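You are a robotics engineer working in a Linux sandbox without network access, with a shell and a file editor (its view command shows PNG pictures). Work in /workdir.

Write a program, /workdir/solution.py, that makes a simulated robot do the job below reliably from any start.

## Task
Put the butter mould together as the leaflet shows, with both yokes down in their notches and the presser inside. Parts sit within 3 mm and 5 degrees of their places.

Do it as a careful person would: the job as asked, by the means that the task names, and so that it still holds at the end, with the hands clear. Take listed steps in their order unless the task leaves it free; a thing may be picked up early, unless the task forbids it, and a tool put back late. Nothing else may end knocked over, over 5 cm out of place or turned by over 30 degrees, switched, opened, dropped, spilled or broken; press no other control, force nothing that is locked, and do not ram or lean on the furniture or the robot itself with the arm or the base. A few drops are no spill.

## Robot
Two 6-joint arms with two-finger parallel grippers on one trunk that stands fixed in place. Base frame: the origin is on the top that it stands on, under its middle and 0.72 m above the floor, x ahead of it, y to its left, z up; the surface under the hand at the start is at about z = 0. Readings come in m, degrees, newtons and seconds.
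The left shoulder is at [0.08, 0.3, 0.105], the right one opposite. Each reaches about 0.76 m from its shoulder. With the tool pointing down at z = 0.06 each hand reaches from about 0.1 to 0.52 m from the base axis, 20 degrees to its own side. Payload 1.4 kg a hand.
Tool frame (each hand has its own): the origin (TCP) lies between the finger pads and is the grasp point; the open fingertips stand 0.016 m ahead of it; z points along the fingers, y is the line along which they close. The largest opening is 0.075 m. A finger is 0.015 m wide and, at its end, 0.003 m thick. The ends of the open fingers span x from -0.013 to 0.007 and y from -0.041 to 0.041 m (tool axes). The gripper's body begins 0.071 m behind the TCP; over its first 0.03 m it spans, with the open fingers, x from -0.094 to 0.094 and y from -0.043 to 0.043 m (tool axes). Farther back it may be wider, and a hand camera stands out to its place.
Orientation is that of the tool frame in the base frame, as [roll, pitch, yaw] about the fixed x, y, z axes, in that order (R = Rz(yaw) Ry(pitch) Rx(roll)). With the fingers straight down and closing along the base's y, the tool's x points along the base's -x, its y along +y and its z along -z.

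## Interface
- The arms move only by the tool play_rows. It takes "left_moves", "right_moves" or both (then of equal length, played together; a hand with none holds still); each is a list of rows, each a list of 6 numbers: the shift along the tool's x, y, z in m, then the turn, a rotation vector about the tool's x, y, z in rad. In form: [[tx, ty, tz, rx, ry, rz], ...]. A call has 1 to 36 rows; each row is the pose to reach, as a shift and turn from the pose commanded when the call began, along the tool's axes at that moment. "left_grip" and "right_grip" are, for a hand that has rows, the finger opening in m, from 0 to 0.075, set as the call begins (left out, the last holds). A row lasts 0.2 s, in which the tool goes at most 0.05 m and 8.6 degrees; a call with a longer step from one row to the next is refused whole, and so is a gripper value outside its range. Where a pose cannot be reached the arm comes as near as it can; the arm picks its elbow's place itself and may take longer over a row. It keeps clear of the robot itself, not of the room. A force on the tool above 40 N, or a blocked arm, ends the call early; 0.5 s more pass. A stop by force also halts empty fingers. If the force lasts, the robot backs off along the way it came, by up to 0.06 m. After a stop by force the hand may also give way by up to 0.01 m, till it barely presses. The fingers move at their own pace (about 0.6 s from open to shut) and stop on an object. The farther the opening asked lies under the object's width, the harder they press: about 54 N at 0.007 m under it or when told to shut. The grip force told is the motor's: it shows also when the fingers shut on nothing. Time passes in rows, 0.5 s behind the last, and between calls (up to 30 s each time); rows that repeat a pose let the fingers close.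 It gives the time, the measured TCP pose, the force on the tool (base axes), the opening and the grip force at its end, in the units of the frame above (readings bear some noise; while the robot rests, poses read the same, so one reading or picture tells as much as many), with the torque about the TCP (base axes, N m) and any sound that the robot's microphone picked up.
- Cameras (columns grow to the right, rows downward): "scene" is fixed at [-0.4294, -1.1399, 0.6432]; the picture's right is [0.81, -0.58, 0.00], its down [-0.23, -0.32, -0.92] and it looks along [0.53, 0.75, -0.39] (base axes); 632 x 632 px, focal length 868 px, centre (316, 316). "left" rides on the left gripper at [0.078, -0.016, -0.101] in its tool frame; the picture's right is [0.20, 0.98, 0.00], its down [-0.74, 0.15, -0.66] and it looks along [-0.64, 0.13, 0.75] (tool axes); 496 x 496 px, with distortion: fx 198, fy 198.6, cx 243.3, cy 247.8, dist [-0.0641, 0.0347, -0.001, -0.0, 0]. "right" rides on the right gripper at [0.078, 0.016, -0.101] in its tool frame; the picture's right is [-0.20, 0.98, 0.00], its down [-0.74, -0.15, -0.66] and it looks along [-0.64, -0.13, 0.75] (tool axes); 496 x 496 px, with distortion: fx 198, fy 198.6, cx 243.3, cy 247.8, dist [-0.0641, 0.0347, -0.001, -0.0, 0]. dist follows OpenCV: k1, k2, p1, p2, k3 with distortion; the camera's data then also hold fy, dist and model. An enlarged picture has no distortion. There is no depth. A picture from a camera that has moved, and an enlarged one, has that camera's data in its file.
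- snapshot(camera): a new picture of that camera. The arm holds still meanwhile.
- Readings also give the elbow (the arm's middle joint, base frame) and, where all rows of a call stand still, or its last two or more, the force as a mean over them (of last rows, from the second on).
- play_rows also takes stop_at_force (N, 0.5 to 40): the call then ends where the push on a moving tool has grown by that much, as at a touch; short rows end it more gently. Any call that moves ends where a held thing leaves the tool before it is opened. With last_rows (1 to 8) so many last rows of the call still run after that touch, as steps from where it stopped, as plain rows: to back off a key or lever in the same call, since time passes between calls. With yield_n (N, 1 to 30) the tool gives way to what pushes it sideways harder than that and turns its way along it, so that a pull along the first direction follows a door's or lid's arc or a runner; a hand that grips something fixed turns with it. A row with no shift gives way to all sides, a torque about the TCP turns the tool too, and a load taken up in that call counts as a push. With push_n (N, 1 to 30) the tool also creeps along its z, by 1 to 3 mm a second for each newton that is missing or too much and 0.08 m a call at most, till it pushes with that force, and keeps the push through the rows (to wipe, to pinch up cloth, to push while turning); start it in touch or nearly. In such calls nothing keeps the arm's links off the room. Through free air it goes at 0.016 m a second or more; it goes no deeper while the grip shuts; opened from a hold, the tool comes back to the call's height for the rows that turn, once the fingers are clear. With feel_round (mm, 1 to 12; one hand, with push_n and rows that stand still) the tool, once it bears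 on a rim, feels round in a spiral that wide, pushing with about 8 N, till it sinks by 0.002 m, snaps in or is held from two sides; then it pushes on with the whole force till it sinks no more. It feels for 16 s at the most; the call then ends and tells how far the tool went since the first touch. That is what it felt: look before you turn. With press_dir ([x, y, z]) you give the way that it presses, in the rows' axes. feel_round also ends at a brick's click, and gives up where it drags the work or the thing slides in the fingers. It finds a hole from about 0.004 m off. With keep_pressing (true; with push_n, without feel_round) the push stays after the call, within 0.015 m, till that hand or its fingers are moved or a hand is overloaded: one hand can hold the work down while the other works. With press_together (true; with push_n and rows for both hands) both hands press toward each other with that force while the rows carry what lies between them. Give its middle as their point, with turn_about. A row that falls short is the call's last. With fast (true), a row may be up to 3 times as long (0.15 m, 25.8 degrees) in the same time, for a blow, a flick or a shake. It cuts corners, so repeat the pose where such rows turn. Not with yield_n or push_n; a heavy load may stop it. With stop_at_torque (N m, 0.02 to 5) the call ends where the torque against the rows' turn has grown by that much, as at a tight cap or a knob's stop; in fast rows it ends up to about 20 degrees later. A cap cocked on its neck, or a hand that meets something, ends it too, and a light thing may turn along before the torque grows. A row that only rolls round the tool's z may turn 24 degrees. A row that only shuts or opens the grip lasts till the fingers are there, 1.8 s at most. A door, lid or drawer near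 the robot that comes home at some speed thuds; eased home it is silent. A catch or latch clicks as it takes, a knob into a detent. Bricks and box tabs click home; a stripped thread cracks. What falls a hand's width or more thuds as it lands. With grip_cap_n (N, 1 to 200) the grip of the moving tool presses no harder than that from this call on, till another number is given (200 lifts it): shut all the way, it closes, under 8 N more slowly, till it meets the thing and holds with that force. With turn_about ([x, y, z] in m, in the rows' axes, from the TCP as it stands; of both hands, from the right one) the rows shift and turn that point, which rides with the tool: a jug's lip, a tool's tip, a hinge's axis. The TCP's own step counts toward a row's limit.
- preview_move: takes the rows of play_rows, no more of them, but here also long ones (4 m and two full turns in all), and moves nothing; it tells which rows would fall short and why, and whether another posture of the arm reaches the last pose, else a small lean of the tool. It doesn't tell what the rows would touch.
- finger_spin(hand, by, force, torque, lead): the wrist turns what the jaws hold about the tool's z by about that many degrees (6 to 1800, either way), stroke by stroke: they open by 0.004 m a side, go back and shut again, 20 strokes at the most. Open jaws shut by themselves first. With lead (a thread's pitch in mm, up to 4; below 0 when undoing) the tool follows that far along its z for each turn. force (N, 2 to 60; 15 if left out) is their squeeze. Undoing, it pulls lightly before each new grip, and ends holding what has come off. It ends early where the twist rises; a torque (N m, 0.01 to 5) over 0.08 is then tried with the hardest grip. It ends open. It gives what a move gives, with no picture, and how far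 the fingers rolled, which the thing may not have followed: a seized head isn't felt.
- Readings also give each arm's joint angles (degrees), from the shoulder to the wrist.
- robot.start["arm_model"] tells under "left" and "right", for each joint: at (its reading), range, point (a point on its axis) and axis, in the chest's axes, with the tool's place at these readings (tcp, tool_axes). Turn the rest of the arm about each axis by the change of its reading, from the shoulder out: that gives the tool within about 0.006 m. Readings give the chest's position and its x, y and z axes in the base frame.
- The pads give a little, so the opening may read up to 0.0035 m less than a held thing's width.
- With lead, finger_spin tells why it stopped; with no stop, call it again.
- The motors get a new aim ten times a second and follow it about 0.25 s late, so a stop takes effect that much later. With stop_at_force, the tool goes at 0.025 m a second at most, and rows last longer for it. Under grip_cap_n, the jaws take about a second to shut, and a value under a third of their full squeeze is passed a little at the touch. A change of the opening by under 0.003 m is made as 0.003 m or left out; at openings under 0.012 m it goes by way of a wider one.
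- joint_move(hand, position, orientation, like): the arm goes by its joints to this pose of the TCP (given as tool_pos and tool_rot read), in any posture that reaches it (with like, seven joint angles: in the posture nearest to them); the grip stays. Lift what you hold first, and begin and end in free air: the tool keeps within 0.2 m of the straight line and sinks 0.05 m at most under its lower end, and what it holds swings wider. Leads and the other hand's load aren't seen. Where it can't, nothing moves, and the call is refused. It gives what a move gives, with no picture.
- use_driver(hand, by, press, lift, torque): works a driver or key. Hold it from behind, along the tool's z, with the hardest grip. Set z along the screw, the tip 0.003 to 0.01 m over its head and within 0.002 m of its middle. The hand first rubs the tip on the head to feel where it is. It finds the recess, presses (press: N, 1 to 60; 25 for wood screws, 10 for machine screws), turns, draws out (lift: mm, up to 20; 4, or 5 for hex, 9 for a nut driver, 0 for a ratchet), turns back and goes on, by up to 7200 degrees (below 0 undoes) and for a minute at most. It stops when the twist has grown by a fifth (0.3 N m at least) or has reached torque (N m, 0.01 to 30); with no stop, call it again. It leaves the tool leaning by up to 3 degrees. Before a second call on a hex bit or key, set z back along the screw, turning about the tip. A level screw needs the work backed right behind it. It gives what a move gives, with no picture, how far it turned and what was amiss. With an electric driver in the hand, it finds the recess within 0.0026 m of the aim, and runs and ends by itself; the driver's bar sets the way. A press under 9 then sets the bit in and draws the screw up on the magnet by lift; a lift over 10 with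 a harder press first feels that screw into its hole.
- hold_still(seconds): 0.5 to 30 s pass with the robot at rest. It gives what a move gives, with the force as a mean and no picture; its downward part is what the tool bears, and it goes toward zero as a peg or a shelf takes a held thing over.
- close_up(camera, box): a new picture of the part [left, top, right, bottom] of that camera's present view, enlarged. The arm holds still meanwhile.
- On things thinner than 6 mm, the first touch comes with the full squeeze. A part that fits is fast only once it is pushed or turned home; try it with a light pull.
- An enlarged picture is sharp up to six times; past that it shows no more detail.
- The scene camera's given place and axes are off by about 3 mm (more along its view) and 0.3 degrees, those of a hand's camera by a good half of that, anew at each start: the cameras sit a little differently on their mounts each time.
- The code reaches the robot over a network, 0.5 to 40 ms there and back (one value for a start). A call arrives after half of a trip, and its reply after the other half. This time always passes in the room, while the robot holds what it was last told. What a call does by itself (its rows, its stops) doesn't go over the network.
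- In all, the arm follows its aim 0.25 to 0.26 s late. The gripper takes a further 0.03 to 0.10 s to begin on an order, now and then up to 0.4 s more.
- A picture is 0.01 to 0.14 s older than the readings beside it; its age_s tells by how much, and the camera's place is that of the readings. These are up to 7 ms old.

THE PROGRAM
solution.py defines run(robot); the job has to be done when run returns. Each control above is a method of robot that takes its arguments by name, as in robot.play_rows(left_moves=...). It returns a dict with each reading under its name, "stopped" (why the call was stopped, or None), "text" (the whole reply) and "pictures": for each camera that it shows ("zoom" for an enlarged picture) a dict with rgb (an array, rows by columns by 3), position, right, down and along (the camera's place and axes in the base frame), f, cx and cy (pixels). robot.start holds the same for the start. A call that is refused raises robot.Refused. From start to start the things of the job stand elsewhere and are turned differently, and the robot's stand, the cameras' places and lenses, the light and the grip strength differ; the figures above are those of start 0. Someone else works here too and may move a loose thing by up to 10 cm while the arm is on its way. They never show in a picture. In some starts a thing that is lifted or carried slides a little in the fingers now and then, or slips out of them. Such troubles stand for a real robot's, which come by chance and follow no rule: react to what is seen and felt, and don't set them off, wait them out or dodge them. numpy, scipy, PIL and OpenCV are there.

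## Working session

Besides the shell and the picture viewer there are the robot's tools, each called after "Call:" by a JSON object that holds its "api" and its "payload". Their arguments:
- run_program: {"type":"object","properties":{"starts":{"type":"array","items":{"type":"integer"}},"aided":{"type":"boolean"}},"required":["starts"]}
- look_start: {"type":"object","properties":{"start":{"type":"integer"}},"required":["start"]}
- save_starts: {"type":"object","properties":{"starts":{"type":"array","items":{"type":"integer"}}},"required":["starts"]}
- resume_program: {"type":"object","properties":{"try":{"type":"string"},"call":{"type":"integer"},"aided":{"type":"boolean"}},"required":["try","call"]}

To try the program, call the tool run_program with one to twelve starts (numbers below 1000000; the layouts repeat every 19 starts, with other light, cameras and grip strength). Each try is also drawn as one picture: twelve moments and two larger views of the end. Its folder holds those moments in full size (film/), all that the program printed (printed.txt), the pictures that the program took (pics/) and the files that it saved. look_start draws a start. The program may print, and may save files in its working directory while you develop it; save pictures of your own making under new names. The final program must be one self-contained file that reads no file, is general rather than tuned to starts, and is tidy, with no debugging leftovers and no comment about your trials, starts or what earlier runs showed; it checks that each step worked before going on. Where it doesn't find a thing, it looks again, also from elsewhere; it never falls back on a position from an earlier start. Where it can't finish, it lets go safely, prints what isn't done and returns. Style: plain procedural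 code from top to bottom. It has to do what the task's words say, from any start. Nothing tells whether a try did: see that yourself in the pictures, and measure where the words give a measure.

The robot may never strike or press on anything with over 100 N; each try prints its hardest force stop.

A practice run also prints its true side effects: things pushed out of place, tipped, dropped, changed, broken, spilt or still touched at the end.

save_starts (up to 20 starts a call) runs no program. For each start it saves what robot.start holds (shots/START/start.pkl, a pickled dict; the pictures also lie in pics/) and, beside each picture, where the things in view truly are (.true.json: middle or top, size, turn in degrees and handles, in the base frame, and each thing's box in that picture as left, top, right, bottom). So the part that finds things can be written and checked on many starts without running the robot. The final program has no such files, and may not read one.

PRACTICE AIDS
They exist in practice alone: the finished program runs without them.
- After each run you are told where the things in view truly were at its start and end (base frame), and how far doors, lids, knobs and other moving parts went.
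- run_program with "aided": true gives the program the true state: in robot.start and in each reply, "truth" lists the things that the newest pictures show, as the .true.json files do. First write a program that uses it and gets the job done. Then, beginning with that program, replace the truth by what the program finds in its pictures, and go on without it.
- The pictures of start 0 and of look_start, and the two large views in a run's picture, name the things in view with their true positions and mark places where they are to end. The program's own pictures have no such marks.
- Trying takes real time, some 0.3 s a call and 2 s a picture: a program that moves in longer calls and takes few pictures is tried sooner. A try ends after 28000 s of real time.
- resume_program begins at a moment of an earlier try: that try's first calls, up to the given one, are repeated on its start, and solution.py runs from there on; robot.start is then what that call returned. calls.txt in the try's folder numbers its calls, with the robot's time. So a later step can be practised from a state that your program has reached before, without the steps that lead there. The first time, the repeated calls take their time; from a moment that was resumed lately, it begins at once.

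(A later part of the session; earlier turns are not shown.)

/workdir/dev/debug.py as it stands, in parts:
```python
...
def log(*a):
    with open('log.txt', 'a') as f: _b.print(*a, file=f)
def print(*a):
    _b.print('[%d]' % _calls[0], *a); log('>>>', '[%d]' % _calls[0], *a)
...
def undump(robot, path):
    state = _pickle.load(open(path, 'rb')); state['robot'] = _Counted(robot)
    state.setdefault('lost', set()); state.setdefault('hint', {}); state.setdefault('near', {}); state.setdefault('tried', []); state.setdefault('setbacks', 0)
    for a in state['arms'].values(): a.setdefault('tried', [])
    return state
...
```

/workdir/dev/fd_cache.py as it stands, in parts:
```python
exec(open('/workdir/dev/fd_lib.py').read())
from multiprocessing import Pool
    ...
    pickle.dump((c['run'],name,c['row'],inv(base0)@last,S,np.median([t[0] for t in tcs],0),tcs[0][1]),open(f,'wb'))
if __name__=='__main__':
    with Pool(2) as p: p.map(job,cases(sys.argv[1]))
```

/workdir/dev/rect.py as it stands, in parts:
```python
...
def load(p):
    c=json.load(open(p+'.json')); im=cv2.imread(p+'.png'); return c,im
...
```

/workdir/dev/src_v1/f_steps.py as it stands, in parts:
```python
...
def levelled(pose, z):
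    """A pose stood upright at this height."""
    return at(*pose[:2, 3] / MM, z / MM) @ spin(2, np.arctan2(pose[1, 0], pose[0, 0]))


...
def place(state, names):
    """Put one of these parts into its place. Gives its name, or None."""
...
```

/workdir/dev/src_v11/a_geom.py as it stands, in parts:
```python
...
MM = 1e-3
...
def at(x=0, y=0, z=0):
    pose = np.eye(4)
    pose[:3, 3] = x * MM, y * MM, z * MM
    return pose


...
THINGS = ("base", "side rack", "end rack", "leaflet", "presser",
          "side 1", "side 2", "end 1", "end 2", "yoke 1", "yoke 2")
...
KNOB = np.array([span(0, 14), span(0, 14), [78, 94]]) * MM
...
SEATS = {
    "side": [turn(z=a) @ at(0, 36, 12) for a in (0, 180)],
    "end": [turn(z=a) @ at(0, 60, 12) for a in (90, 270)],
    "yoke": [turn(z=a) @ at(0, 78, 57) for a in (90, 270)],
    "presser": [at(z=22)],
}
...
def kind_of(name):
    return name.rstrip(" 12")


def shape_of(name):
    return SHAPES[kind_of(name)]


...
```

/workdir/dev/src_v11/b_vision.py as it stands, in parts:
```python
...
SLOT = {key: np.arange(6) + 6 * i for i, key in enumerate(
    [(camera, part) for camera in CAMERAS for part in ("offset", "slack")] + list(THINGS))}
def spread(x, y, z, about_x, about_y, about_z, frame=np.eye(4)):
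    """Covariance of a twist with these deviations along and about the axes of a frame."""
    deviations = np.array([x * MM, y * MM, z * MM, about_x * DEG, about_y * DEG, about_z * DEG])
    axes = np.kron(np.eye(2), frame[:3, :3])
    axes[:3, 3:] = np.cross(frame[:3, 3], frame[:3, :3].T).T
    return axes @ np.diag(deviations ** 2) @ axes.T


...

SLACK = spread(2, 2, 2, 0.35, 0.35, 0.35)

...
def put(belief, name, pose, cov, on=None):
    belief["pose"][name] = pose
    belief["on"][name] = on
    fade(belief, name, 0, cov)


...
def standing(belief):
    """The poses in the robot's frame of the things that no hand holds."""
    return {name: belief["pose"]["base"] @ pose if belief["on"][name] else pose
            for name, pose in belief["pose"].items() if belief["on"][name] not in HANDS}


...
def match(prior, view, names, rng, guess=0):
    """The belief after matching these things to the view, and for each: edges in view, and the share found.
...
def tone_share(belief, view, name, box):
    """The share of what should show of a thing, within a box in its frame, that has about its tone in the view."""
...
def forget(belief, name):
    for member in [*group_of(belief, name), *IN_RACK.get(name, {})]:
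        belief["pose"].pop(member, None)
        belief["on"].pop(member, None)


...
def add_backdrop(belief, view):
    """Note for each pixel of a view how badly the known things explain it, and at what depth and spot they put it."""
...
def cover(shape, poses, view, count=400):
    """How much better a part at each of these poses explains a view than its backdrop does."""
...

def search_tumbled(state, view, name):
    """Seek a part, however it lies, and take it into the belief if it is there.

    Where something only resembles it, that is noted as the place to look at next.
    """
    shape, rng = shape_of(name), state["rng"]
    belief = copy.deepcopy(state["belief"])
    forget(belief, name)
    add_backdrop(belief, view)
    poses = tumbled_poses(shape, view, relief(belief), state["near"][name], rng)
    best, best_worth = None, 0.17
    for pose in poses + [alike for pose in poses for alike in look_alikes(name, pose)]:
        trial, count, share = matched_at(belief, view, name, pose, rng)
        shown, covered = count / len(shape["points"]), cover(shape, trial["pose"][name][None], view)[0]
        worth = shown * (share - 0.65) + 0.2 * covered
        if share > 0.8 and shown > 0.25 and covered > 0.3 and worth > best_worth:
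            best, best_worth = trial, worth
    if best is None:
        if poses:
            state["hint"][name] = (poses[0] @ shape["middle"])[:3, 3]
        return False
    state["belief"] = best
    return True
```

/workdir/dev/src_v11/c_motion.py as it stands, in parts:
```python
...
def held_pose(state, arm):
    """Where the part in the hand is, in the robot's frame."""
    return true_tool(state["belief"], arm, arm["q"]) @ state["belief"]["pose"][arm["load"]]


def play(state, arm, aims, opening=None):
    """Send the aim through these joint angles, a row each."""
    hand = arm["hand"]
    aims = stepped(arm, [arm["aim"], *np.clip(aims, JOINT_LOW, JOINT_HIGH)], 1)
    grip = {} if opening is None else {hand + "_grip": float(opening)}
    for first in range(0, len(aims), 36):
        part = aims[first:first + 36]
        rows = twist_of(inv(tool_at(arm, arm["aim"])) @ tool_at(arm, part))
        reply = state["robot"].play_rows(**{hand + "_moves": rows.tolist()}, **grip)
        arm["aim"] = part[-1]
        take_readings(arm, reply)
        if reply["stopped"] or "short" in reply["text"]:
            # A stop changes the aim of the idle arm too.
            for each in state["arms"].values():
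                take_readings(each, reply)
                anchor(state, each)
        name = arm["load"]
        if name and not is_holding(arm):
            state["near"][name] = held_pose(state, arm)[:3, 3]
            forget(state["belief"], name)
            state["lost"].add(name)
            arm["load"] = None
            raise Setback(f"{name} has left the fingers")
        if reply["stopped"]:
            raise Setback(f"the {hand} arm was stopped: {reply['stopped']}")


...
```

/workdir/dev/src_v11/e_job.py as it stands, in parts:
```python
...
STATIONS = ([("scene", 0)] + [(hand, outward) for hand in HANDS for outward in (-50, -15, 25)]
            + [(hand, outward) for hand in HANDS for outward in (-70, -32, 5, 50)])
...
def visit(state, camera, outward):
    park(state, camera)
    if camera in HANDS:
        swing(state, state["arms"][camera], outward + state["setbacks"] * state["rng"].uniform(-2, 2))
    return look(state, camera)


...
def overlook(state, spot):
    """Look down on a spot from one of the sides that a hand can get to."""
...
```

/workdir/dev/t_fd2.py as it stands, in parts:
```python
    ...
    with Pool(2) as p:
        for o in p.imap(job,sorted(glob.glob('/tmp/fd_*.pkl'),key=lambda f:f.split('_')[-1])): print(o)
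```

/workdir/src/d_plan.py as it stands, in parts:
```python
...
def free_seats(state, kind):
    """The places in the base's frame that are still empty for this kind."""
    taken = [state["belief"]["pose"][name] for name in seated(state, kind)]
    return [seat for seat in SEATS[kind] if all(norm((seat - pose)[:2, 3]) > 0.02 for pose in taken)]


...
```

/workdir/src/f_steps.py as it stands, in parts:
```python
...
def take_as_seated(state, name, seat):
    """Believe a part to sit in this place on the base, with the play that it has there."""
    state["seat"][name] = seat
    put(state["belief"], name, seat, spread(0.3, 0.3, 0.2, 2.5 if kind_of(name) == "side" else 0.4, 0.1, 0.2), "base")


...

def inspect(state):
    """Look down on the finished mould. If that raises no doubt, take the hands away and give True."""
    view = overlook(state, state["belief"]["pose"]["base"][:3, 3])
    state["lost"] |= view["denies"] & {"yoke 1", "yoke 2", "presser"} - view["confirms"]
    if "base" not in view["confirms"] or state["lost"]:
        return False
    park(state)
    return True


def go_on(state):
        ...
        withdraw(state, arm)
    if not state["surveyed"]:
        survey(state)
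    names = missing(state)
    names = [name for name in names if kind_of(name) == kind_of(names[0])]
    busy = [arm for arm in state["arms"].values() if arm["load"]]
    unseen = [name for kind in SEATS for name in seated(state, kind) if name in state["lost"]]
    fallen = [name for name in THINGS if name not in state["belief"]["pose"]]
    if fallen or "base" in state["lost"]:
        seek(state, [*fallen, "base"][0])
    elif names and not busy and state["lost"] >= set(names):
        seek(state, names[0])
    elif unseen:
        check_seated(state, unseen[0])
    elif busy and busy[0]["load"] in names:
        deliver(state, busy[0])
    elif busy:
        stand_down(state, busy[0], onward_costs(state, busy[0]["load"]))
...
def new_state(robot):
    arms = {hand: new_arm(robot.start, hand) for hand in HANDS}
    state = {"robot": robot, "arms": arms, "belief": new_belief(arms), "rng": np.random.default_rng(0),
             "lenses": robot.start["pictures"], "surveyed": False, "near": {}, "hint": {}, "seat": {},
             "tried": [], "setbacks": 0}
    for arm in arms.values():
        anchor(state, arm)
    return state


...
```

View /tmp/sheet.png

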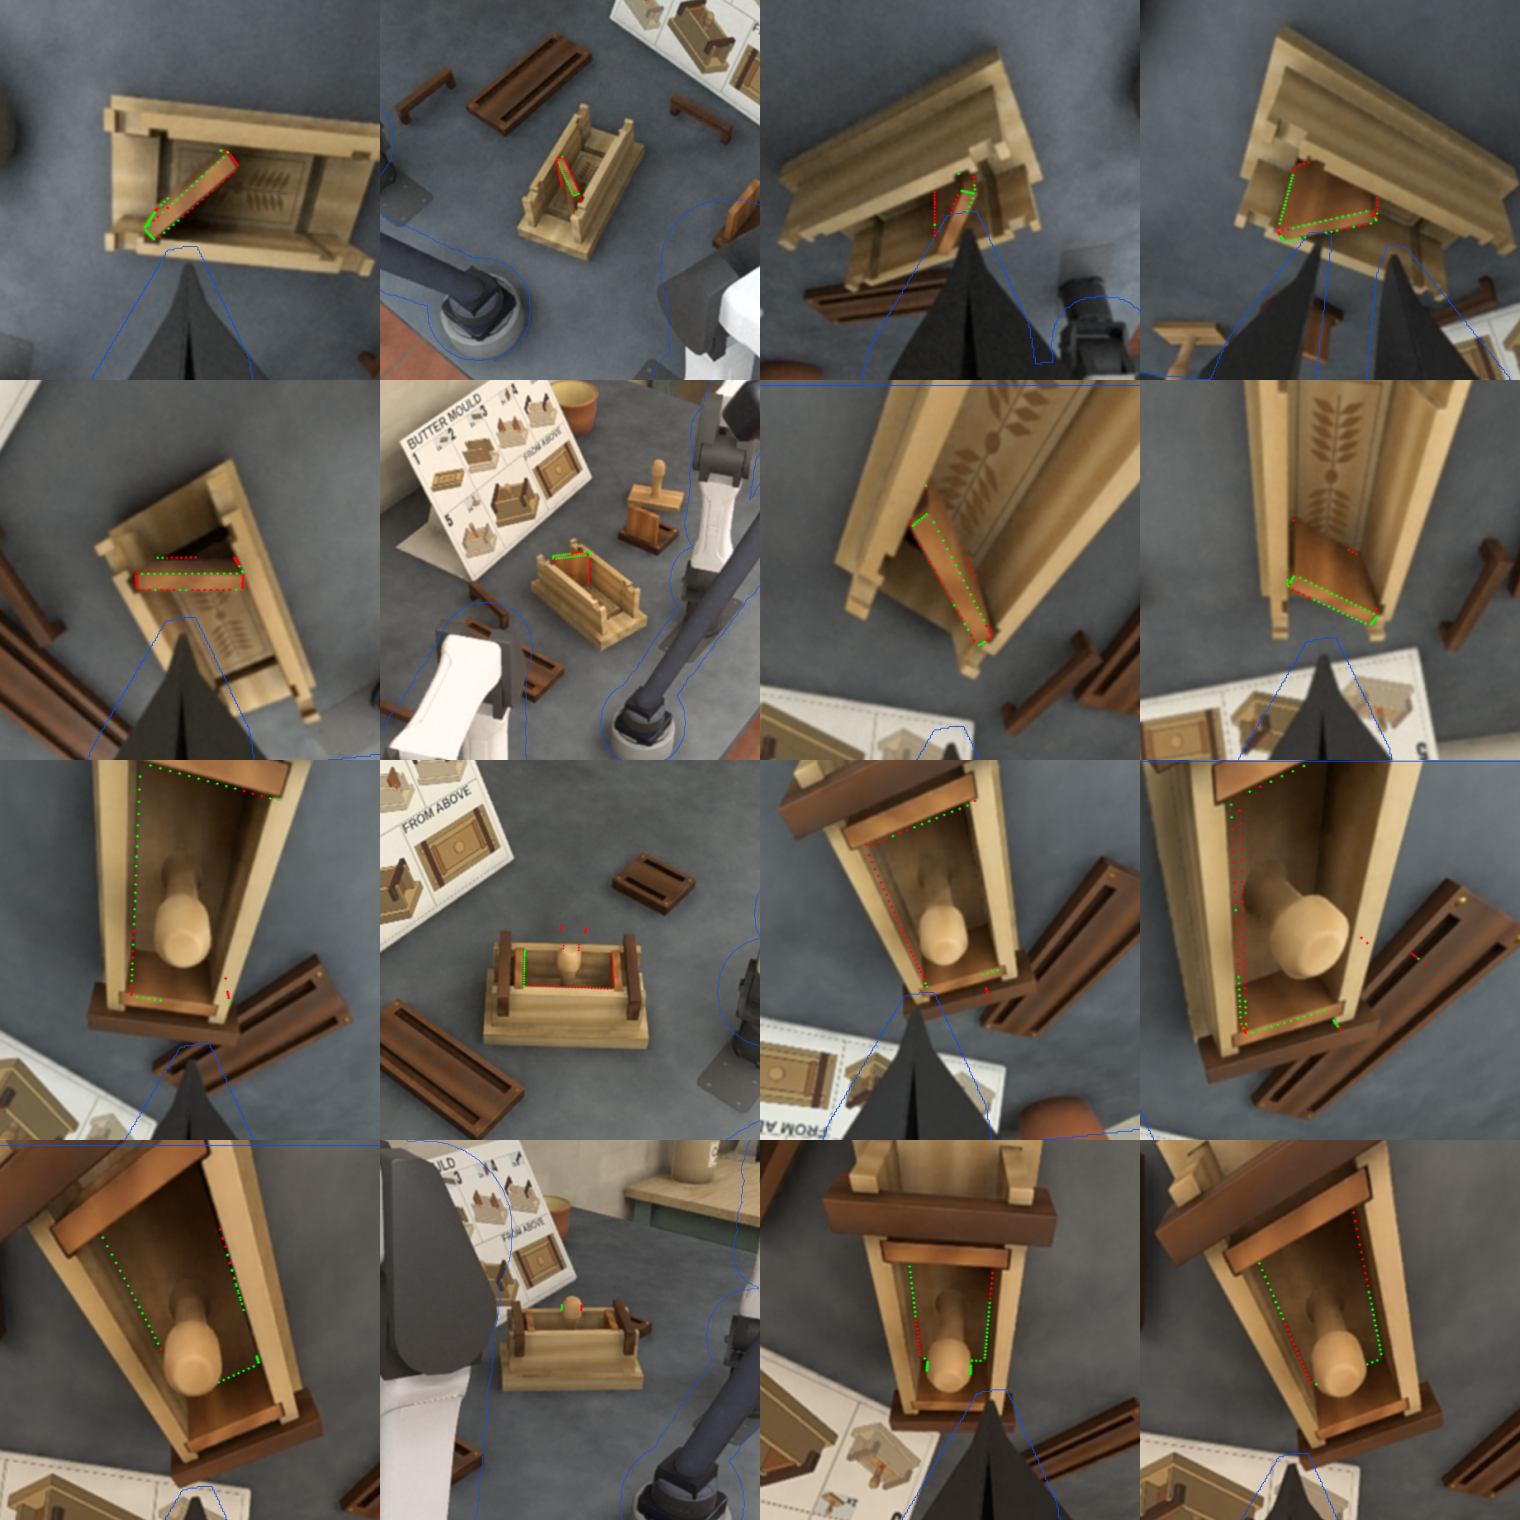

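```bash
cd /workdir; python - <<'EOF'
p='/workdir/src/b_vision.py'; s=open(p).read()
s=s.replace('''def search_tumbled(state, view, name):
''','''def worth_of(shown, share, covered):
    """How well a pose is borne out: by the share of the edges in view, the share of these found, and its cover."""
    return shown * (share - 0.65) + 0.2 * covered


def search_tumbled(state, view, name):
''')
s=s.replace('''        worth = shown * (share - 0.65) + 0.2 * covered
        if share > 0.8''','''        worth = worth_of(shown, share, covered)
        if share > 0.8''')
s=s.replace('''SLACK = spread(2''','''def seated_spread(name):
    """Covariance, in its own axes, of a part with the play that it has in its place."""
    return spread(0.3, 0.3, 0.2, 2.5 if kind_of(name) == "side" else 0.4, 0.1, 0.2)


SLACK = spread(2''')
s+='''

def matched_through(sights, name, pose, spreads, rng):
    """Match a part to several views in turn, each with its belief, from about this pose in the base's frame.

    The views are gone through once for each spread. Gives the worth, the share of edges found, and the pose.
    """
    shape = shape_of(name)
    for cov in spreads:
        results = []
        for belief, view in sights:
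            trial = copy.deepcopy(belief)
            put(trial, name, pose, cov, "base")
            trial, seen = match(trial, view, [name], rng)
            pose, cov = trial["pose"][name], trial["cov"][np.ix_(SLOT[name], SLOT[name])]
            results.append((*seen[name], cover(shape, standing(trial)[name][None], view)[0]))
    counts, shares, covered = np.transpose(results)
    share = counts @ shares / max(counts.sum(), 1)
    return worth_of(counts.mean() / len(shape["points"]), share, covered.mean()), share, pose
'''
open(p,'w').write(s)
p='/workdir/src/f_steps.py'; s=open(p).read()
s=s.replace('''    put(state["belief"], name, seat, spread(0.3, 0.3, 0.2, 2.5 if kind_of(name) == "side" else 0.4, 0.1, 0.2), "base")
''','''    put(state["belief"], name, seat, seated_spread(name), "base")
''')
open(p,'w').write(s)
EOF
cat > dev/t_fd4.py <<'EOF'
exec(open('/workdir/dev/fd_lib.py').read())
from multiprocessing import Pool
def job(f):
    run,dropped,row,last,S,tc,tilt=pickle.load(open(f,'rb')); S=S[:4]; rng=np.random.default_rng(0); out=[]
    b=S[0][0]; st={'belief':b}
    for kind in SEATS:
        names=[n for n in THINGS if kind_of(n)==kind and b['on'].get(n)!='base']
        if not names: continue
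        name=dropped if dropped in names else names[0]
        if list(SEATS).index(kind)>list(SEATS).index(kind_of(dropped))+1: continue
        for seat in free_seats(st,kind):
            present=kind==kind_of(dropped) and norm((seat-last)[:2,3])<.03
            if present and kind!='presser': continue
            S2=[]
            for bb,v in S:
                bb=copy.deepcopy(bb); forget(bb,name); S2.append((bb,v))
            w,sh,_=matched_through(S2,name,seat,[seated_spread(name)],rng); m=shape_of(name)['middle']
            best=max((matched_through(S2,name,at(z=z)@seat,[spread(5,5,5,4,4,5,m),spread(.7,.7,.7,.7,.7,.7,m)],rng) for z in range(0,{'side':30,'end':90,'yoke':45,'presser':85}[kind],12)),key=lambda r:r[0])
            ts=''
            if kind=='presser':
                for bb,v in S2:
                    t=copy.deepcopy(bb); put(t,name,seat,seated_spread(name),'base'); ts+=' %.2f'%tone_share(t,v,name,KNOB)
            out.append('%-8s %s (%s) %s seat w%.3f sh%.2f best w%.3f sh%.2f z%.0f %s'%(kind,run[-4:],dropped,'PRESENT' if present else 'absent',w,sh,best[0],best[1],(best[2]-seat)[2,3]*1e3,ts))
    return out
if __name__=='__main__':
    with Pool(2) as p: print('\n'.join(sorted(sum(p.map(job,sorted(glob.glob('/tmp/fd_*.pkl'))),[]))))
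EOF
export OMP_NUM_THREADS=1 OPENBLAS_NUM_THREADS=1; time python dev/t_fd4.py
```

```text
end      6001 (side 1) absent seat w-0.175 sh0.24 best w-0.162 sh0.28 z0 
end      6001 (side 1) absent seat w-0.238 sh0.21 best w-0.208 sh0.35 z6 
end      6002 (side 1) absent seat w-0.067 sh0.47 best w-0.101 sh0.42 z4 
end      6002 (side 1) absent seat w-0.109 sh0.39 best w-0.119 sh0.40 z10 
end      6005 (side 2) absent seat w-0.148 sh0.26 best w-0.162 sh0.25 z-8 
end      6005 (side 2) absent seat w-0.153 sh0.29 best w-0.146 sh0.35 z7 
end      6006 (end 2) absent seat w-0.104 sh0.43 best w-0.106 sh0.38 z-0 
end      6006 (side 2) absent seat w-0.318 sh0.13 best w-0.292 sh0.22 z6 
end      6006 (side 2) absent seat w-0.321 sh0.12 best w-0.287 sh0.21 z2 
end      6007 (end 1) absent seat w-0.100 sh0.45 best w-0.090 sh0.47 z1 
end      6007 (side 1) absent seat w-0.132 sh0.30 best w-0.109 sh0.36 z-1 
end      6007 (side 1) absent seat w-0.170 sh0.25 best w-0.096 sh0.35 z-5 
end      6008 (side 2) absent seat w-0.320 sh0.14 best w-0.186 sh0.43 z12 
end      6008 (side 2) absent seat w-0.432 sh0.11 best w-0.417 sh0.12 z0 
end      6009 (end 2) absent seat w-0.099 sh0.37 best w-0.127 sh0.35 z6 
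end      6010 (side 2) absent seat w-0.242 sh0.21 best w-0.201 sh0.27 z-9 
end      6010 (side 2) absent seat w-0.338 sh0.14 best w-0.294 sh0.34 z14 
end      6011 (end 2) absent seat w-0.086 sh0.38 best w-0.084 sh0.33 z-1 
presser  6004 (presser) PRESENT seat w0.003 sh0.66 best w0.020 sh0.91 z3  1.00 1.00 1.00 1.00
presser  6004 (yoke 2) absent seat w-0.067 sh0.04 best w-0.003 sh0.60 z23  0.00 0.11 0.00
presser  6005 (yoke 2) absent seat w-0.044 sh0.21 best w0.014 sh1.00 z-13  0.82 0.99 1.00 1.00
presser  6006 (presser) PRESENT seat w0.012 sh0.70 best w0.030 sh0.83 z-4  1.00 1.00 1.00 0.99
presser  6006 (yoke 1) absent seat w-0.083 sh0.01 best w0.020 sh0.94 z-6  0.79 0.51 0.18 0.87
presser  6007 (presser) PRESENT seat w0.003 sh0.66 best w0.011 sh0.71 z-2  1.00 0.98 1.00 1.00
presser  6009 (presser) PRESENT seat w0.026 sh0.96 best w0.029 sh0.92 z7  1.00 0.99 1.00 0.10
presser  6009 (yoke 2) absent seat w-0.095 sh0.02 best w0.025 sh0.91 z-5  1.00 0.30 1.00
presser  6011 (presser) PRESENT seat w0.007 sh0.70 best w0.010 sh0.73 z-2  0.99 1.00 1.00 0.99
presser  6011 (yoke 2) absent seat w-0.083 sh0.08 best w0.018 sh0.89 z-6  0.56 1.00 0.69 1.00
side     6006 (side 2) absent seat w-0.248 sh0.18 best w-0.223 sh0.20 z0 
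side     6008 (side 2) absent seat w-0.267 sh0.14 best w-0.243 sh0.13 z-2 
side     6010 (side 2) absent seat w-0.200 sh0.17 best w-0.164 sh0.29 z11 
yoke     6003 (end 2) absent seat w-0.301 sh0.15 best w-0.227 sh0.33 z7 
yoke     6003 (end 2) absent seat w-0.374 sh0.13 best w-0.320 sh0.20 z-1 
yoke     6006 (end 2) absent seat w-0.323 sh0.19 best w-0.313 sh0.21 z-8 
yoke     6006 (end 2) absent seat w-0.331 sh0.12 best w-0.259 sh0.22 z-6 
yoke     6006 (yoke 1) absent seat w-0.296 sh0.19 best w-0.225 sh0.37 z-11 
yoke     6007 (end 1) absent seat w-0.310 sh0.11 best w-0.271 sh0.27 z2 
yoke     6007 (end 1) absent seat w-0.359 sh0.15 best w-0.349 sh0.18 z3 
yoke     6009 (end 2) absent seat w-0.313 sh0.11 best w-0.247 sh0.24 z-4 
yoke     6009 (end 2) absent seat w-0.421 sh0.09 best w-0.385 sh0.20 z13 
yoke     6011 (end 2) absent seat w-0.211 sh0.13 best w-0.151 sh0.26 z-8 
yoke     6011 (end 2) absent seat w-0.317 sh0.19 best w-0.255 sh0.22 z-4 
yoke     6011 (yoke 2) absent seat w-0.264 sh0.06 best w-0.212 sh0.18 z2 
yoke     6012 (end 1) absent seat w-0.360 sh0.11 best w-0.303 sh0.21 z3 
yoke     6012 (end 1) absent seat w-0.388 sh0.14 best w-0.344 sh0.22 z47 
real	0m56.952s
user	1m49.406s
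sys	0m0.944s
```

```bash
cd /workdir; python - <<'EOF'
p='/workdir/src/b_vision.py'; s=open(p).read()
s=s.replace('''    The views are gone through once for each spread. Gives the worth, the share of edges found, and the pose.
''','''    The views are gone through once for each spread. Gives worth, shares of the edges in view and found, and pose.
''')
s=s.replace('''    share = counts @ shares / max(counts.sum(), 1)
    return worth_of(counts.mean() / len(shape["points"]), share, covered.mean()), share, pose
''','''    shown, share = counts.mean() / len(shape["points"]), counts @ shares / max(counts.sum(), 1)
    return worth_of(shown, share, covered.mean()), shown, share, pose
''')
open(p,'w').write(s)

p='/workdir/src/c_motion.py'; s=open(p).read()
s=s.replace('''            state["near"][name] = held_pose(state, arm)[:3, 3]
            forget''','''            state["dropped"][name] = held_pose(state, arm)
            state["near"][name] = held_pose(state, arm)[:3, 3]
            forget''')
open(p,'w').write(s)

p='/workdir/src/f_steps.py'; s=open(p).read()
s=s.replace('''def inspect(state):
''','''def gather_sights(state, name, spot):
    """Look for a lost part from several sides. Gives the views, and the poses in the base's frame that they suggest."""
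    sights, poses = [], []
    for station in (None, STATIONS[0], None, None):
        view = visit(state, *station) if station else overlook(state, spot)
        belief = state["belief"]
        if name in belief["pose"]:
            poses.append(inv(belief["pose"]["base"]) @ belief["pose"][name])
            forget(belief, name)
            state["lost"].add(name)
        add_backdrop(belief, view)
        sights.append((copy.deepcopy(belief), view))
    return sights, poses


def seek_on_mould(state, name, dropped):
    """Find out if a part that left the fingers at this pose has fallen into its place, or is caught on the mould.

    Wood on wood shows too faintly for any one view to tell, so several views have to agree.
    """
    last, middle, rng = inv(state["belief"]["pose"]["base"]) @ dropped, shape_of(name)["middle"], state["rng"]
    if norm(last[:2, 3]) > 0.13:
        return
    seat = min(free_seats(state, kind_of(name)), key=lambda seat: norm((seat - last)[:2, 3]))
    sights, poses = gather_sights(state, name, dropped[:3, 3])
    poses += [levelled(pose, z) for pose in (seat, last) for z in np.arange(seat[2, 3], last[2, 3] + 8 * MM, 12 * MM)]
    spreads = spread(5, 5, 5, 4, 4, 5, middle), spread(*[0.7] * 6, middle)
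    matches = [matched_through(sights, name, pose, spreads, rng) for pose in poses]
    caught = [(worth, pose) for worth, shown, share, pose in matches if shown > 0.25 and share > 0.5]
    rival, pose = max(caught, key=lambda option: option[0], default=(-np.inf, None))
    worth, _, share, _ = matched_through(sights, name, seat, [seated_spread(name)], rng)
    if share > 0.6 and worth > rival - 0.035:
        take_as_seated(state, name, seat)
    elif caught:
        put(state["belief"], name, state["belief"]["pose"]["base"] @ pose, spread(*[1.5] * 6, middle))
    else:
        return
    state["lost"].remove(name)


def inspect(state):
''')
s=s.replace('''    if fallen or "base" in state["lost"]:
''','''    if state["dropped"]:
        seek_on_mould(state, *state["dropped"].popitem())
    elif fallen or "base" in state["lost"]:
''')
s=s.replace('''"near": {}, "hint": {}, "seat": {},
             "tried": [], "setbacks": 0}''','''"near": {}, "hint": {}, "seat": {},
             "dropped": {}, "tried": [], "setbacks": 0}''')
open(p,'w').write(s)
p='/workdir/dev/debug.py'; s=open(p).read()
s=s.replace("state.setdefault('lost', set());","state.setdefault('lost', set()); state.setdefault('dropped', {});")
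s+='''_som = seek_on_mould
_mt = matched_through
def matched_through(sights, name, pose, spreads, rng):
    r = _mt(sights, name, pose, spreads, rng)
    if r[2] > .5 or len(spreads) == 1: log('      hyp%s w%.3f vis%.2f sh%.2f' % ((' SEAT' if len(spreads) == 1 else '',) + r[:3]), (r[3] @ shape_of(name)['middle'])[:3, 3] * 1e3, r[3][2, :3] * 10)
    return r
def seek_on_mould(state, name, dropped):
    _som(state, name, dropped); b = state['belief']
    log('MOULD', name, 'seated' if b['on'].get(name) == 'base' else 'none' if name not in b['pose'] else 'caught %s %s' % ((b['pose'][name] @ shape_of(name)['middle'])[:3, 3] * 1e3, b['pose'][name][2, :3] * 10))
'''
open(p,'w').write(s)
EOF
dev/build.sh dev/debug.py dev/x_fitdrops.py
```

```text
2418 solution.py
```

Call:
{"api": "run_program", "payload": {"starts": [6013,6014,6015,6016,6017,6018,6019,6020,6021,6022,6023,6024], "aided": true}}

```text
start 6013: the program ran to its end; ended at 739 s after 293 calls; force stops 0; side effects: none; picture: runs/056_start6013/film.png
truly, at the start (base frame, m): carved mould base middle [0.231, -0.067, 0.011], turned -161.0 degrees; mould side middle [0.345, 0.168, 0.046], turned 0.0 degrees; mould end middle [0.325, -0.284, 0.046], turned -90.0 degrees; mould yoke middle [0.337, 0.252, 0.019], turned -76.0 degrees; mould side middle [0.345, 0.112, 0.046], turned 0.0 degrees; mould end middle [0.325, -0.336, 0.046], turned -90.0 degrees; mould yoke middle [0.309, 0.331, 0.019], turned 131.0 degrees; butter presser middle [0.437, -0.157, 0.05], turned 92.0 degrees; cream crock middle [0.685, 0.4, 0.075], turned -90.0 degrees; leaflet middle [0.637, 0.01, 0.133], turned -77.0 degrees; butter crock middle [0.695, -0.56, 0.045], turned -90.0 degrees
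truly, at the end (base frame, m): carved mould base middle [0.233, -0.065, 0.011], turned -163.0 degrees; mould side middle [0.221, -0.029, 0.05], turned 17.0 degrees; mould end middle [0.176, -0.084, 0.05], turned 17.0 degrees; mould yoke middle [0.337, 0.252, 0.019], turned -76.0 degrees; mould side middle [0.243, -0.1, 0.05], turned -163.0 degrees; mould end middle [0.266, -0.047, 0.059], turned -40.0 degrees; mould yoke middle [0.309, 0.331, 0.019], turned 131.0 degrees; butter presser middle [0.437, -0.157, 0.05], turned 92.0 degrees
[152] Setback: end 2 has left the fingers
[243] Setback: end 2 is not found
[292] Setback: end 2 is not found
[293] Not done: end 2, yoke 1, yoke 2, presser

start 6014: the program ran to its end; ended at 910 s after 405 calls; force stops 0; side effects: none; picture: runs/056_start6014/film.png
truly, at the start (base frame, m): carved mould base middle [0.35, -0.279, 0.011], turned -55.0 degrees; mould side middle [0.295, 0.018, 0.046], turned 0.0 degrees; mould end middle [0.275, -0.434, 0.046], turned -90.0 degrees; mould yoke middle [0.392, 0.077, 0.019], turned -76.0 degrees; mould side middle [0.295, -0.038, 0.046], turned 0.0 degrees; mould end middle [0.275, -0.486, 0.046], turned -90.0 degrees; mould yoke middle [0.227, 0.156, 0.019], turned -179.0 degrees; butter presser middle [0.349, -0.623, 0.05], turned 8.0 degrees; leaflet middle [0.576, -0.373, 0.133], turned -90.0 degrees; cream crock middle [0.635, 0.25, 0.075], turned -90.0 degrees
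truly, at the end (base frame, m): carved mould base middle [0.349, -0.278, 0.011], turned -55.0 degrees; mould side middle [0.319, -0.299, 0.05], turned 125.0 degrees; mould end middle [0.383, -0.328, 0.05], turned -55.0 degrees; mould yoke middle [0.393, -0.342, 0.076], turned -55.0 degrees; mould side middle [0.379, -0.258, 0.05], turned -55.0 degrees; mould end middle [0.315, -0.229, 0.05], turned -55.0 degrees; mould yoke middle [0.305, -0.214, 0.076], turned -55.0 degrees; butter presser middle [0.345, -0.271, 0.094], turned 125.0 degrees
[84] Setback: side 1 has left the fingers
[180] Setback: yoke 1 has left the fingers
[322] Setback: presser has left the fingers
[335] Setback: presser is not between the fingers
[383] Setback: presser is not found
[388] Setback: presser is not seen where it should be
[393] Setback: presser is not seen where it should be
[404] Setback: presser is not seen where it should be
[405] Not done: presser

start 6015: the program ran to its end; ended at 1137 s after 518 calls; force stops 0; side effects: none; picture: runs/056_start6015/film.png
truly, at the start (base frame, m): carved mould base middle [0.429, -0.135, 0.011], turned 175.0 degrees; mould side middle [0.345, 0.168, 0.046], turned 0.0 degrees; mould end middle [0.325, -0.284, 0.046], turned -90.0 degrees; mould yoke middle [0.359, 0.266, 0.019], turned 176.0 degrees; mould side middle [0.345, 0.112, 0.046], turned 0.0 degrees; mould end middle [0.325, -0.336, 0.046], turned -90.0 degrees; mould yoke middle [0.21, -0.036, 0.019], turned 84.0 degrees; butter presser middle [0.243, -0.546, 0.05], turned -10.0 degrees; cream crock middle [0.685, 0.4, 0.075], turned -90.0 degrees; leaflet middle [0.678, -0.115, 0.133], turned -93.0 degrees; butter crock middle [0.695, -0.56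, 0.045], turned -90.0 degrees
truly, at the end (base frame, m): carved mould base middle [0.431, -0.134, 0.011], turned 175.0 degrees; mould side middle [0.427, -0.17, 0.05], turned 175.0 degrees; mould end middle [0.49, -0.139, 0.05], turned -5.0 degrees; mould yoke middle [0.508, -0.141, 0.076], turned -5.0 degrees; mould side middle [0.433, -0.098, 0.05], turned -5.0 degrees; mould end middle [0.371, -0.129, 0.05], turned -5.0 degrees; mould yoke middle [0.353, -0.128, 0.076], turned 175.0 degrees; butter presser middle [0.432, -0.135, 0.072], turned 175.0 degrees
[102] Setback: side 1 has left the fingers
[137] Setback: end 2 has left the fingers
[189] Setback: end 1 has not found both housings
[221] Setback: end 1 has not found both housings
[240] Setback: end 2 is not between the fingers
[283] Setback: end 1 has not found both housings
[309] Setback: end 1 has not found both housings
[507] Setback: presser has left the fingers
[518] The mould is put together.

start 6016: the program ran to its end; ended at 1059 s after 410 calls; force stops 0; side effects: none; picture: runs/056_start6016/film.png
truly, at the start (base frame, m): carved mould base middle [0.386, -0.007, 0.011], turned -29.0 degrees; mould side middle [0.345, 0.268, 0.046], turned 0.0 degrees; mould end middle [0.325, -0.184, 0.046], turned -90.0 degrees; mould yoke middle [0.138, 0.438, 0.019], turned 82.0 degrees; mould side middle [0.345, 0.212, 0.046], turned 0.0 degrees; mould end middle [0.325, -0.236, 0.046], turned -90.0 degrees; mould yoke middle [0.326, 0.374, 0.019], turned -25.0 degrees; butter presser middle [0.303, -0.376, 0.05], turned 55.0 degrees; butter crock middle [0.695, -0.46, 0.045], turned -90.0 degrees; cream crock middle [0.685, 0.5, 0.075], turned -90.0 degrees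; leaflet middle [0.675, 0.05, 0.133], turned -95.0 degrees
truly, at the end (base frame, m): carved mould base middle [0.411, -0.018, 0.011], turned -24.0 degrees; mould side middle [0.426, 0.015, 0.05], turned -24.0 degrees; mould end middle [0.466, -0.042, 0.05], turned -24.0 degrees; mould yoke middle [0.34, 0.014, 0.076], turned 156.0 degrees; mould side middle [0.396, -0.051, 0.05], turned 156.0 degrees; mould end middle [0.356, 0.007, 0.05], turned -24.0 degrees; mould yoke middle [0.489, -0.053, 0.082], turned 156.0 degrees; butter presser middle [0.303, -0.376, 0.05], turned 55.0 degrees
[45] Setback: side 1 has left the fingers
[89]   !! play_rows stopped in row 10 (right hand): the held thing left the tool; the commanded pose is now the measured one []
[91] Setback: side 2 has left the fingers
[192] Setback: end 1 has left the fingers
[280] Setback: yoke 1 has left the fingers
[318] Setback: yoke 1 is not seen where it should be
[323] Setback: yoke 1 is not seen where it should be
[336] Setback: yoke 1 is not seen where it should be
[343] Setback: yoke 1 has been moved
[348] Setback: yoke 1 has been moved
[409] Setback: yoke 1 is not found
[410] Not done: yoke 1, presser

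start 6017: the program ran to its end; ended at 985 s after 451 calls; force stops 0; side effects: none; picture: runs/056_start6017/film.png
truly, at the start (base frame, m): carved mould base middle [0.317, 0.002, 0.011], turned 126.0 degrees; mould side middle [0.345, 0.268, 0.046], turned 0.0 degrees; mould end middle [0.325, -0.184, 0.046], turned -90.0 degrees; mould yoke middle [0.408, 0.413, 0.019], turned 63.0 degrees; mould side middle [0.345, 0.212, 0.046], turned 0.0 degrees; mould end middle [0.325, -0.236, 0.046], turned -90.0 degrees; butter presser middle [0.389, -0.37, 0.05], turned -35.0 degrees; leaflet middle [0.652, -0.102, 0.133], turned -79.0 degrees; butter crock middle [0.695, -0.46, 0.045], turned -90.0 degrees; cream crock middle [0.685, 0.5, 0.075], turned -90.0 degrees
truly, at the end (base frame, m): carved mould base middle [0.319, 0.002, 0.011], turned 123.0 degrees; mould side middle [0.288, -0.017, 0.05], turned 123.0 degrees; mould end middle [0.286, 0.052, 0.05], turned -57.0 degrees; mould yoke middle [0.361, -0.063, 0.076], turned -57.0 degrees; mould side middle [0.349, 0.022, 0.05], turned -57.0 degrees; mould end middle [0.351, -0.048, 0.05], turned -57.0 degrees; mould yoke middle [0.276, 0.067, 0.076], turned 123.0 degrees; butter presser middle [0.319, 0.002, 0.072], turned -57.0 degrees
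[97] Setback: side 1 has left the fingers
[136] Setback: side 1 did not go home
[209] Setback: end 1 has left the fingers
[263] Setback: end 1 did not go home
[282] Setback: end 1 did not go home
[404] Setback: yoke 1 has left the fingers
[439] Setback: presser has left the fingers
[451] The mould is put together.

start 6018: the program ran to its end; ended at 883 s after 393 calls; force stops 0; side effects: none; picture: runs/056_start6018/film.png
truly, at the start (base frame, m): carved mould base middle [0.27, -0.248, 0.011], turned -62.0 degrees; mould side middle [0.295, 0.018, 0.046], turned 0.0 degrees; mould end middle [0.275, -0.434, 0.046], turned -90.0 degrees; mould yoke middle [0.464, -0.013, 0.019], turned 41.0 degrees; mould side middle [0.295, -0.038, 0.046], turned 0.0 degrees; mould end middle [0.275, -0.486, 0.046], turned -90.0 degrees; mould yoke middle [0.24, 0.162, 0.019], turned -2.0 degrees; butter presser middle [0.286, -0.626, 0.05], turned 40.0 degrees; leaflet middle [0.576, -0.383, 0.133], turned -90.0 degrees; cream crock middle [0.635, 0.25, 0.075], turned -90.0 degrees
truly, at the end (base frame, m): carved mould base middle [0.269, -0.243, 0.011], turned -64.0 degrees; mould side middle [0.236, -0.26, 0.05], turned 116.0 degrees; mould end middle [0.242, -0.19, 0.05], turned -63.0 degrees; mould yoke middle [0.234, -0.173, 0.076], turned -64.0 degrees; mould side middle [0.301, -0.227, 0.05], turned -64.0 degrees; mould end middle [0.295, -0.297, 0.05], turned -64.0 degrees; mould yoke middle [0.303, -0.313, 0.076], turned -64.0 degrees; butter presser middle [0.268, -0.243, 0.072], turned 116.0 degrees
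[42] Setback: side 2 has left the fingers
[161] Setback: yoke 2 has left the fingers
[290] Setback: presser has left the fingers
[344] Setback: presser is not found
[392] Setback: presser is not found
[393] Not done: presser

start 6019: the program ran to its end; ended at 736 s after 323 calls; force stops 0; side effects: none; picture: runs/056_start6019/film.png
truly, at the start (base frame, m): carved mould base middle [0.28, -0.092, 0.011], turned 18.0 degrees; mould side middle [0.295, 0.118, 0.046], turned 0.0 degrees; mould end middle [0.275, -0.334, 0.046], turned -90.0 degrees; mould yoke middle [0.358, 0.193, 0.019], turned -100.0 degrees; mould side middle [0.295, 0.062, 0.046], turned 0.0 degrees; mould end middle [0.275, -0.386, 0.046], turned -90.0 degrees; mould yoke middle [0.164, 0.209, 0.019], turned 3.0 degrees; butter presser middle [0.192, -0.525, 0.05], turned -127.0 degrees; leaflet middle [0.589, -0.188, 0.133], turned -97.0 degrees; cream crock middle [0.635, 0.35, 0.075], turned -90.0 degrees; butter crock middle [0.645, -0.61, 0.045], turned -90.0 degrees
truly, at the end (base frame, m): carved mould base middle [0.285, -0.09, 0.011], turned 17.0 degrees; mould side middle [0.296, -0.124, 0.05], turned -163.0 degrees; mould end middle [0.343, -0.072, 0.05], turned 17.0 degrees; mould yoke middle [0.21, -0.112, 0.076], turned -163.0 degrees; mould side middle [0.275, -0.055, 0.05], turned 17.0 degrees; mould end middle [0.228, -0.108, 0.05], turned 17.0 degrees; mould yoke middle [0.36, -0.067, 0.076], turned -163.0 degrees; butter presser middle [0.285, -0.089, 0.072], turned 17.0 degrees
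[43] Setback: side 2 has left the fingers
[161] Setback: end 1 has left the fingers
[282] Setback: yoke 2 has left the fingers
[311] Setback: presser has left the fingers
[323] The mould is put together.

start 6020: the program ran to its end; ended at 709 s after 328 calls; force stops 0; side effects: none; picture: runs/056_start6020/film.png
truly, at the start (base frame, m): carved mould base middle [0.254, -0.126, 0.011], turned 70.0 degrees; mould side middle [0.345, 0.168, 0.046], turned 0.0 degrees; mould end middle [0.325, -0.284, 0.046], turned -90.0 degrees; mould yoke middle [0.287, 0.232, 0.019], turned 41.0 degrees; mould side middle [0.345, 0.112, 0.046], turned 0.0 degrees; mould end middle [0.325, -0.336, 0.046], turned -90.0 degrees; mould yoke middle [0.438, 0.356, 0.019], turned -101.0 degrees; butter presser middle [0.184, -0.429, 0.05], turned -102.0 degrees; leaflet middle [0.559, -0.221, 0.133], turned -72.0 degrees; cream crock middle [0.685, 0.4, 0.075], turned -90.0 degrees; butter crock middle [0.695, -0.56, 0.045], turned -90.0 degrees
truly, at the end (base frame, m): carved mould base middle [0.25, -0.112, 0.011], turned 67.0 degrees; mould side middle [0.143, -0.01, 0.006], turned 61.0 degrees; mould end middle [0.304, 0.059, 0.015], turned -90.0 degrees; mould yoke middle [0.148, -0.098, 0.007], turned 137.0 degrees; mould side middle [0.283, -0.126, 0.05], turned -113.0 degrees; mould end middle [0.229, -0.126, 0.027], turned 148.0 degrees; mould yoke middle [0.307, 0.232, 0.019], turned -104.0 degrees; butter presser middle [0.184, -0.429, 0.05], turned -102.0 degrees
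[128] Setback: end 2 has left the fingers
[241] Setback: yoke 1 has left the fingers
[253] Setback: yoke 1 is not seen where it should be
[289] Setback: yoke 1 faces the other way
[318] Setback: there is no room to set yoke 1 down
[318] Setback: there is no room to set yoke 1 down
[318] Setback: there is no room to set yoke 1 down
[318] Setback: there is no room to set yoke 1 down
[318] Setback: there is no room to set yoke 1 down
[318] Setback: there is no room to set yoke 1 down
[318] Setback: there is no room to set yoke 1 down
[318] Setback: there is no room to set yoke 1 down
[318] Setback: there is no room to set yoke 1 down
[318] Setback: there is no room to set yoke 1 down
[318] Setback: there is no room to set yoke 1 down
[328] Not done: yoke 1, presser

start 6021: the program ran to its end; ended at 1697 s after 659 calls; force stops 0; side effects: none; picture: runs/056_start6021/film.png
truly, at the start (base frame, m): carved mould base middle [0.388, -0.18, 0.011], turned -90.0 degrees; mould side middle [0.345, 0.068, 0.046], turned 0.0 degrees; mould end middle [0.325, -0.384, 0.046], turned -90.0 degrees; mould yoke middle [0.141, 0.16, 0.019], turned 30.0 degrees; mould side middle [0.345, 0.012, 0.046], turned 0.0 degrees; mould end middle [0.325, -0.436, 0.046], turned -90.0 degrees; mould yoke middle [0.393, 0.306, 0.019], turned -176.0 degrees; butter presser middle [0.296, -0.609, 0.05], turned -2.0 degrees; leaflet middle [0.623, -0.203, 0.133], turned -86.0 degrees; cream crock middle [0.685, 0.3, 0.075], turned -90.0 degrees
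truly, at the end (base frame, m): carved mould base middle [0.387, -0.179, 0.011], turned -91.0 degrees; mould side middle [0.471, -0.136, 0.02], turned -79.0 degrees; mould end middle [0.387, -0.239, 0.05], turned -91.0 degrees; mould yoke middle [0.382, -0.258, 0.061], turned -93.0 degrees; mould side middle [0.351, -0.178, 0.05], turned 89.0 degrees; mould end middle [0.388, -0.119, 0.05], turned -92.0 degrees; mould yoke middle [0.386, -0.106, 0.071], turned -76.0 degrees; butter presser middle [0.296, -0.609, 0.05], turned -2.0 degrees
[46] Setback: side 2 has left the fingers
[161] Setback: end 2 has left the fingers
[209] Setback: end 1 has not found both housings
[242] Setback: end 1 has not found both housings
[292] Setback: end 1 has not found both housings
[320] Setback: end 1 has not found both housings
[369] Setback: end 1 has not found both housings
[398] Setback: end 1 has not found both housings
[401]   !! play_rows stopped in row 21 (right hand): the held thing left the tool; the commanded pose is now the measured one []
[403] Setback: end 1 has left the fingers
[552] Setback: yoke 1 has left the fingers
[610] Setback: yoke 1 is not found
[658] Setback: yoke 1 is not found
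[659] Not done: yoke 1, presser

start 6022: the program ran to its end; ended at 1351 s after 588 calls; force stops 0; side effects: none; picture: runs/056_start6022/film.png
truly, at the start (base frame, m): carved mould base middle [0.24, -0.111, 0.011], turned 148.0 degrees; mould side middle [0.345, 0.168, 0.046], turned 0.0 degrees; mould end middle [0.325, -0.284, 0.046], turned -90.0 degrees; mould yoke middle [0.438, -0.097, 0.019], turned -175.0 degrees; mould side middle [0.345, 0.112, 0.046], turned 0.0 degrees; mould end middle [0.325, -0.336, 0.046], turned -90.0 degrees; mould yoke middle [0.277, 0.319, 0.019], turned -28.0 degrees; butter presser middle [0.197, -0.433, 0.05], turned 39.0 degrees; leaflet middle [0.625, -0.122, 0.133], turned -75.0 degrees; cream crock middle [0.685, 0.4, 0.075], turned -90.0 degrees; butter crock middle [0.695, -0.56, 0.045], turned -90.0 degrees
truly, at the end (base frame, m): carved mould base middle [0.237, -0.113, 0.011], turned 147.0 degrees; mould side middle [0.256, -0.082, 0.05], turned -33.0 degrees; mould end middle [0.186, -0.08, 0.05], turned -33.0 degrees; mould yoke middle [0.172, -0.07, 0.076], turned 147.0 degrees; mould side middle [0.217, -0.143, 0.05], turned 147.0 degrees; mould end middle [0.287, -0.146, 0.05], turned -33.0 degrees; mould yoke middle [0.302, -0.155, 0.076], turned 147.0 degrees; butter presser middle [0.235, -0.112, 0.072], turned 147.0 degrees
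[81] Setback: side 2 has left the fingers
[137] Setback: end 2 has left the fingers
[183] Setback: end 1 has not found both housings
[210] Setback: end 1 has not found both housings
[381] Setback: yoke 1 has left the fingers
[405]   !! play_rows stopped in row 34 (right hand): the held thing left the tool; the commanded pose is now the measured one ['heard: thud']
[407] Setback: yoke 1 has left the fingers
[491] Setback: presser has left the fingers
[502] Setback: presser is not seen where it should be
[507] Setback: presser is not seen where it should be
[512] Setback: presser is not seen where it should be
[523] Setback: the fingers did not close on presser
[526] Setback: presser is not seen where it should be
[539] Setback: presser is not between the fingers
[544] Setback: presser is not seen where it should be
[567] Setback: presser is not seen where it should be
[572] Setback: presser is not seen where it should be
[581] Setback: presser is not seen where it should be
[587] Setback: presser is not seen where it should be
[588] Not done: presser

start 6023: the program ran to its end; ended at 674 s after 312 calls; force stops 0; side effects: none; picture: runs/056_start6023/film.png
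truly, at the start (base frame, m): carved mould base middle [0.352, -0.102, 0.011], turned 51.0 degrees; mould side middle [0.295, 0.118, 0.046], turned 0.0 degrees; mould end middle [0.275, -0.334, 0.046], turned -90.0 degrees; mould yoke middle [0.455, 0.16, 0.019], turned -36.0 degrees; mould side middle [0.295, 0.062, 0.046], turned 0.0 degrees; mould end middle [0.275, -0.386, 0.046], turned -90.0 degrees; mould yoke middle [0.257, 0.264, 0.019], turned 98.0 degrees; butter presser middle [0.248, -0.505, 0.05], turned 112.0 degrees; leaflet middle [0.608, -0.203, 0.133], turned -96.0 degrees; cream crock middle [0.635, 0.35, 0.075], turned -90.0 degrees; butter crock middle [0.645, -0.61, 0.045], turned -90.0 degrees
truly, at the end (base frame, m): carved mould base middle [0.352, -0.1, 0.011], turned 51.0 degrees; mould side middle [0.38, -0.123, 0.05], turned -129.0 degrees; mould end middle [0.391, -0.054, 0.05], turned -129.0 degrees; mould yoke middle [0.401, -0.04, 0.076], turned -129.0 degrees; mould side middle [0.324, -0.077, 0.05], turned 51.0 degrees; mould end middle [0.315, -0.147, 0.05], turned -129.0 degrees; mould yoke middle [0.303, -0.16, 0.076], turned -129.0 degrees; butter presser middle [0.353, -0.099, 0.072], turned -129.0 degrees
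[151] Setback: end 1 has left the fingers
[216] Setback: yoke 2 has left the fingers
[301] Setback: presser has left the fingers
[312] The mould is put together.

start 6024: the program ran to its end; ended at 878 s after 410 calls; force stops 0; side effects: none; picture: runs/056_start6024/film.png
truly, at the start (base frame, m): carved mould base middle [0.379, 0.052, 0.011], turned -180.0 degrees; mould side middle [0.345, 0.268, 0.046], turned 0.0 degrees; mould end middle [0.325, -0.184, 0.046], turned -90.0 degrees; mould yoke middle [0.325, 0.373, 0.019], turned -76.0 degrees; mould side middle [0.345, 0.212, 0.046], turned 0.0 degrees; mould end middle [0.325, -0.236, 0.046], turned -90.0 degrees; mould yoke middle [0.148, 0.054, 0.019], turned 87.0 degrees; butter presser middle [0.412, -0.105, 0.05], turned 25.0 degrees; butter crock middle [0.695, -0.46, 0.045], turned -90.0 degrees; leaflet middle [0.669, 0.058, 0.133], turned -88.0 degrees; cream crock middle [0.685, 0.5, 0.075], turned -90.0 degrees
truly, at the end (base frame, m): carved mould base middle [0.378, 0.061, 0.011], turned -180.0 degrees; mould side middle [0.377, 0.097, 0.05], turned 0.0 degrees; mould end middle [0.318, 0.061, 0.05], turned 0.0 degrees; mould yoke middle [0.3, 0.06, 0.076], turned -179.0 degrees; mould side middle [0.378, 0.025, 0.05], turned -180.0 degrees; mould end middle [0.438, 0.061, 0.05], turned 0.0 degrees; mould yoke middle [0.455, 0.061, 0.076], turned -179.0 degrees; butter presser middle [0.379, 0.061, 0.072], turned 1.0 degrees
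[42] Setback: side 1 has left the fingers
[113] Setback: side 2 is not seen where it should be
[157] Setback: end 1 has left the fingers
[313] Setback: yoke 1 has left the fingers
[398] Setback: presser has left the fingers
[410] The mould is put together.
```

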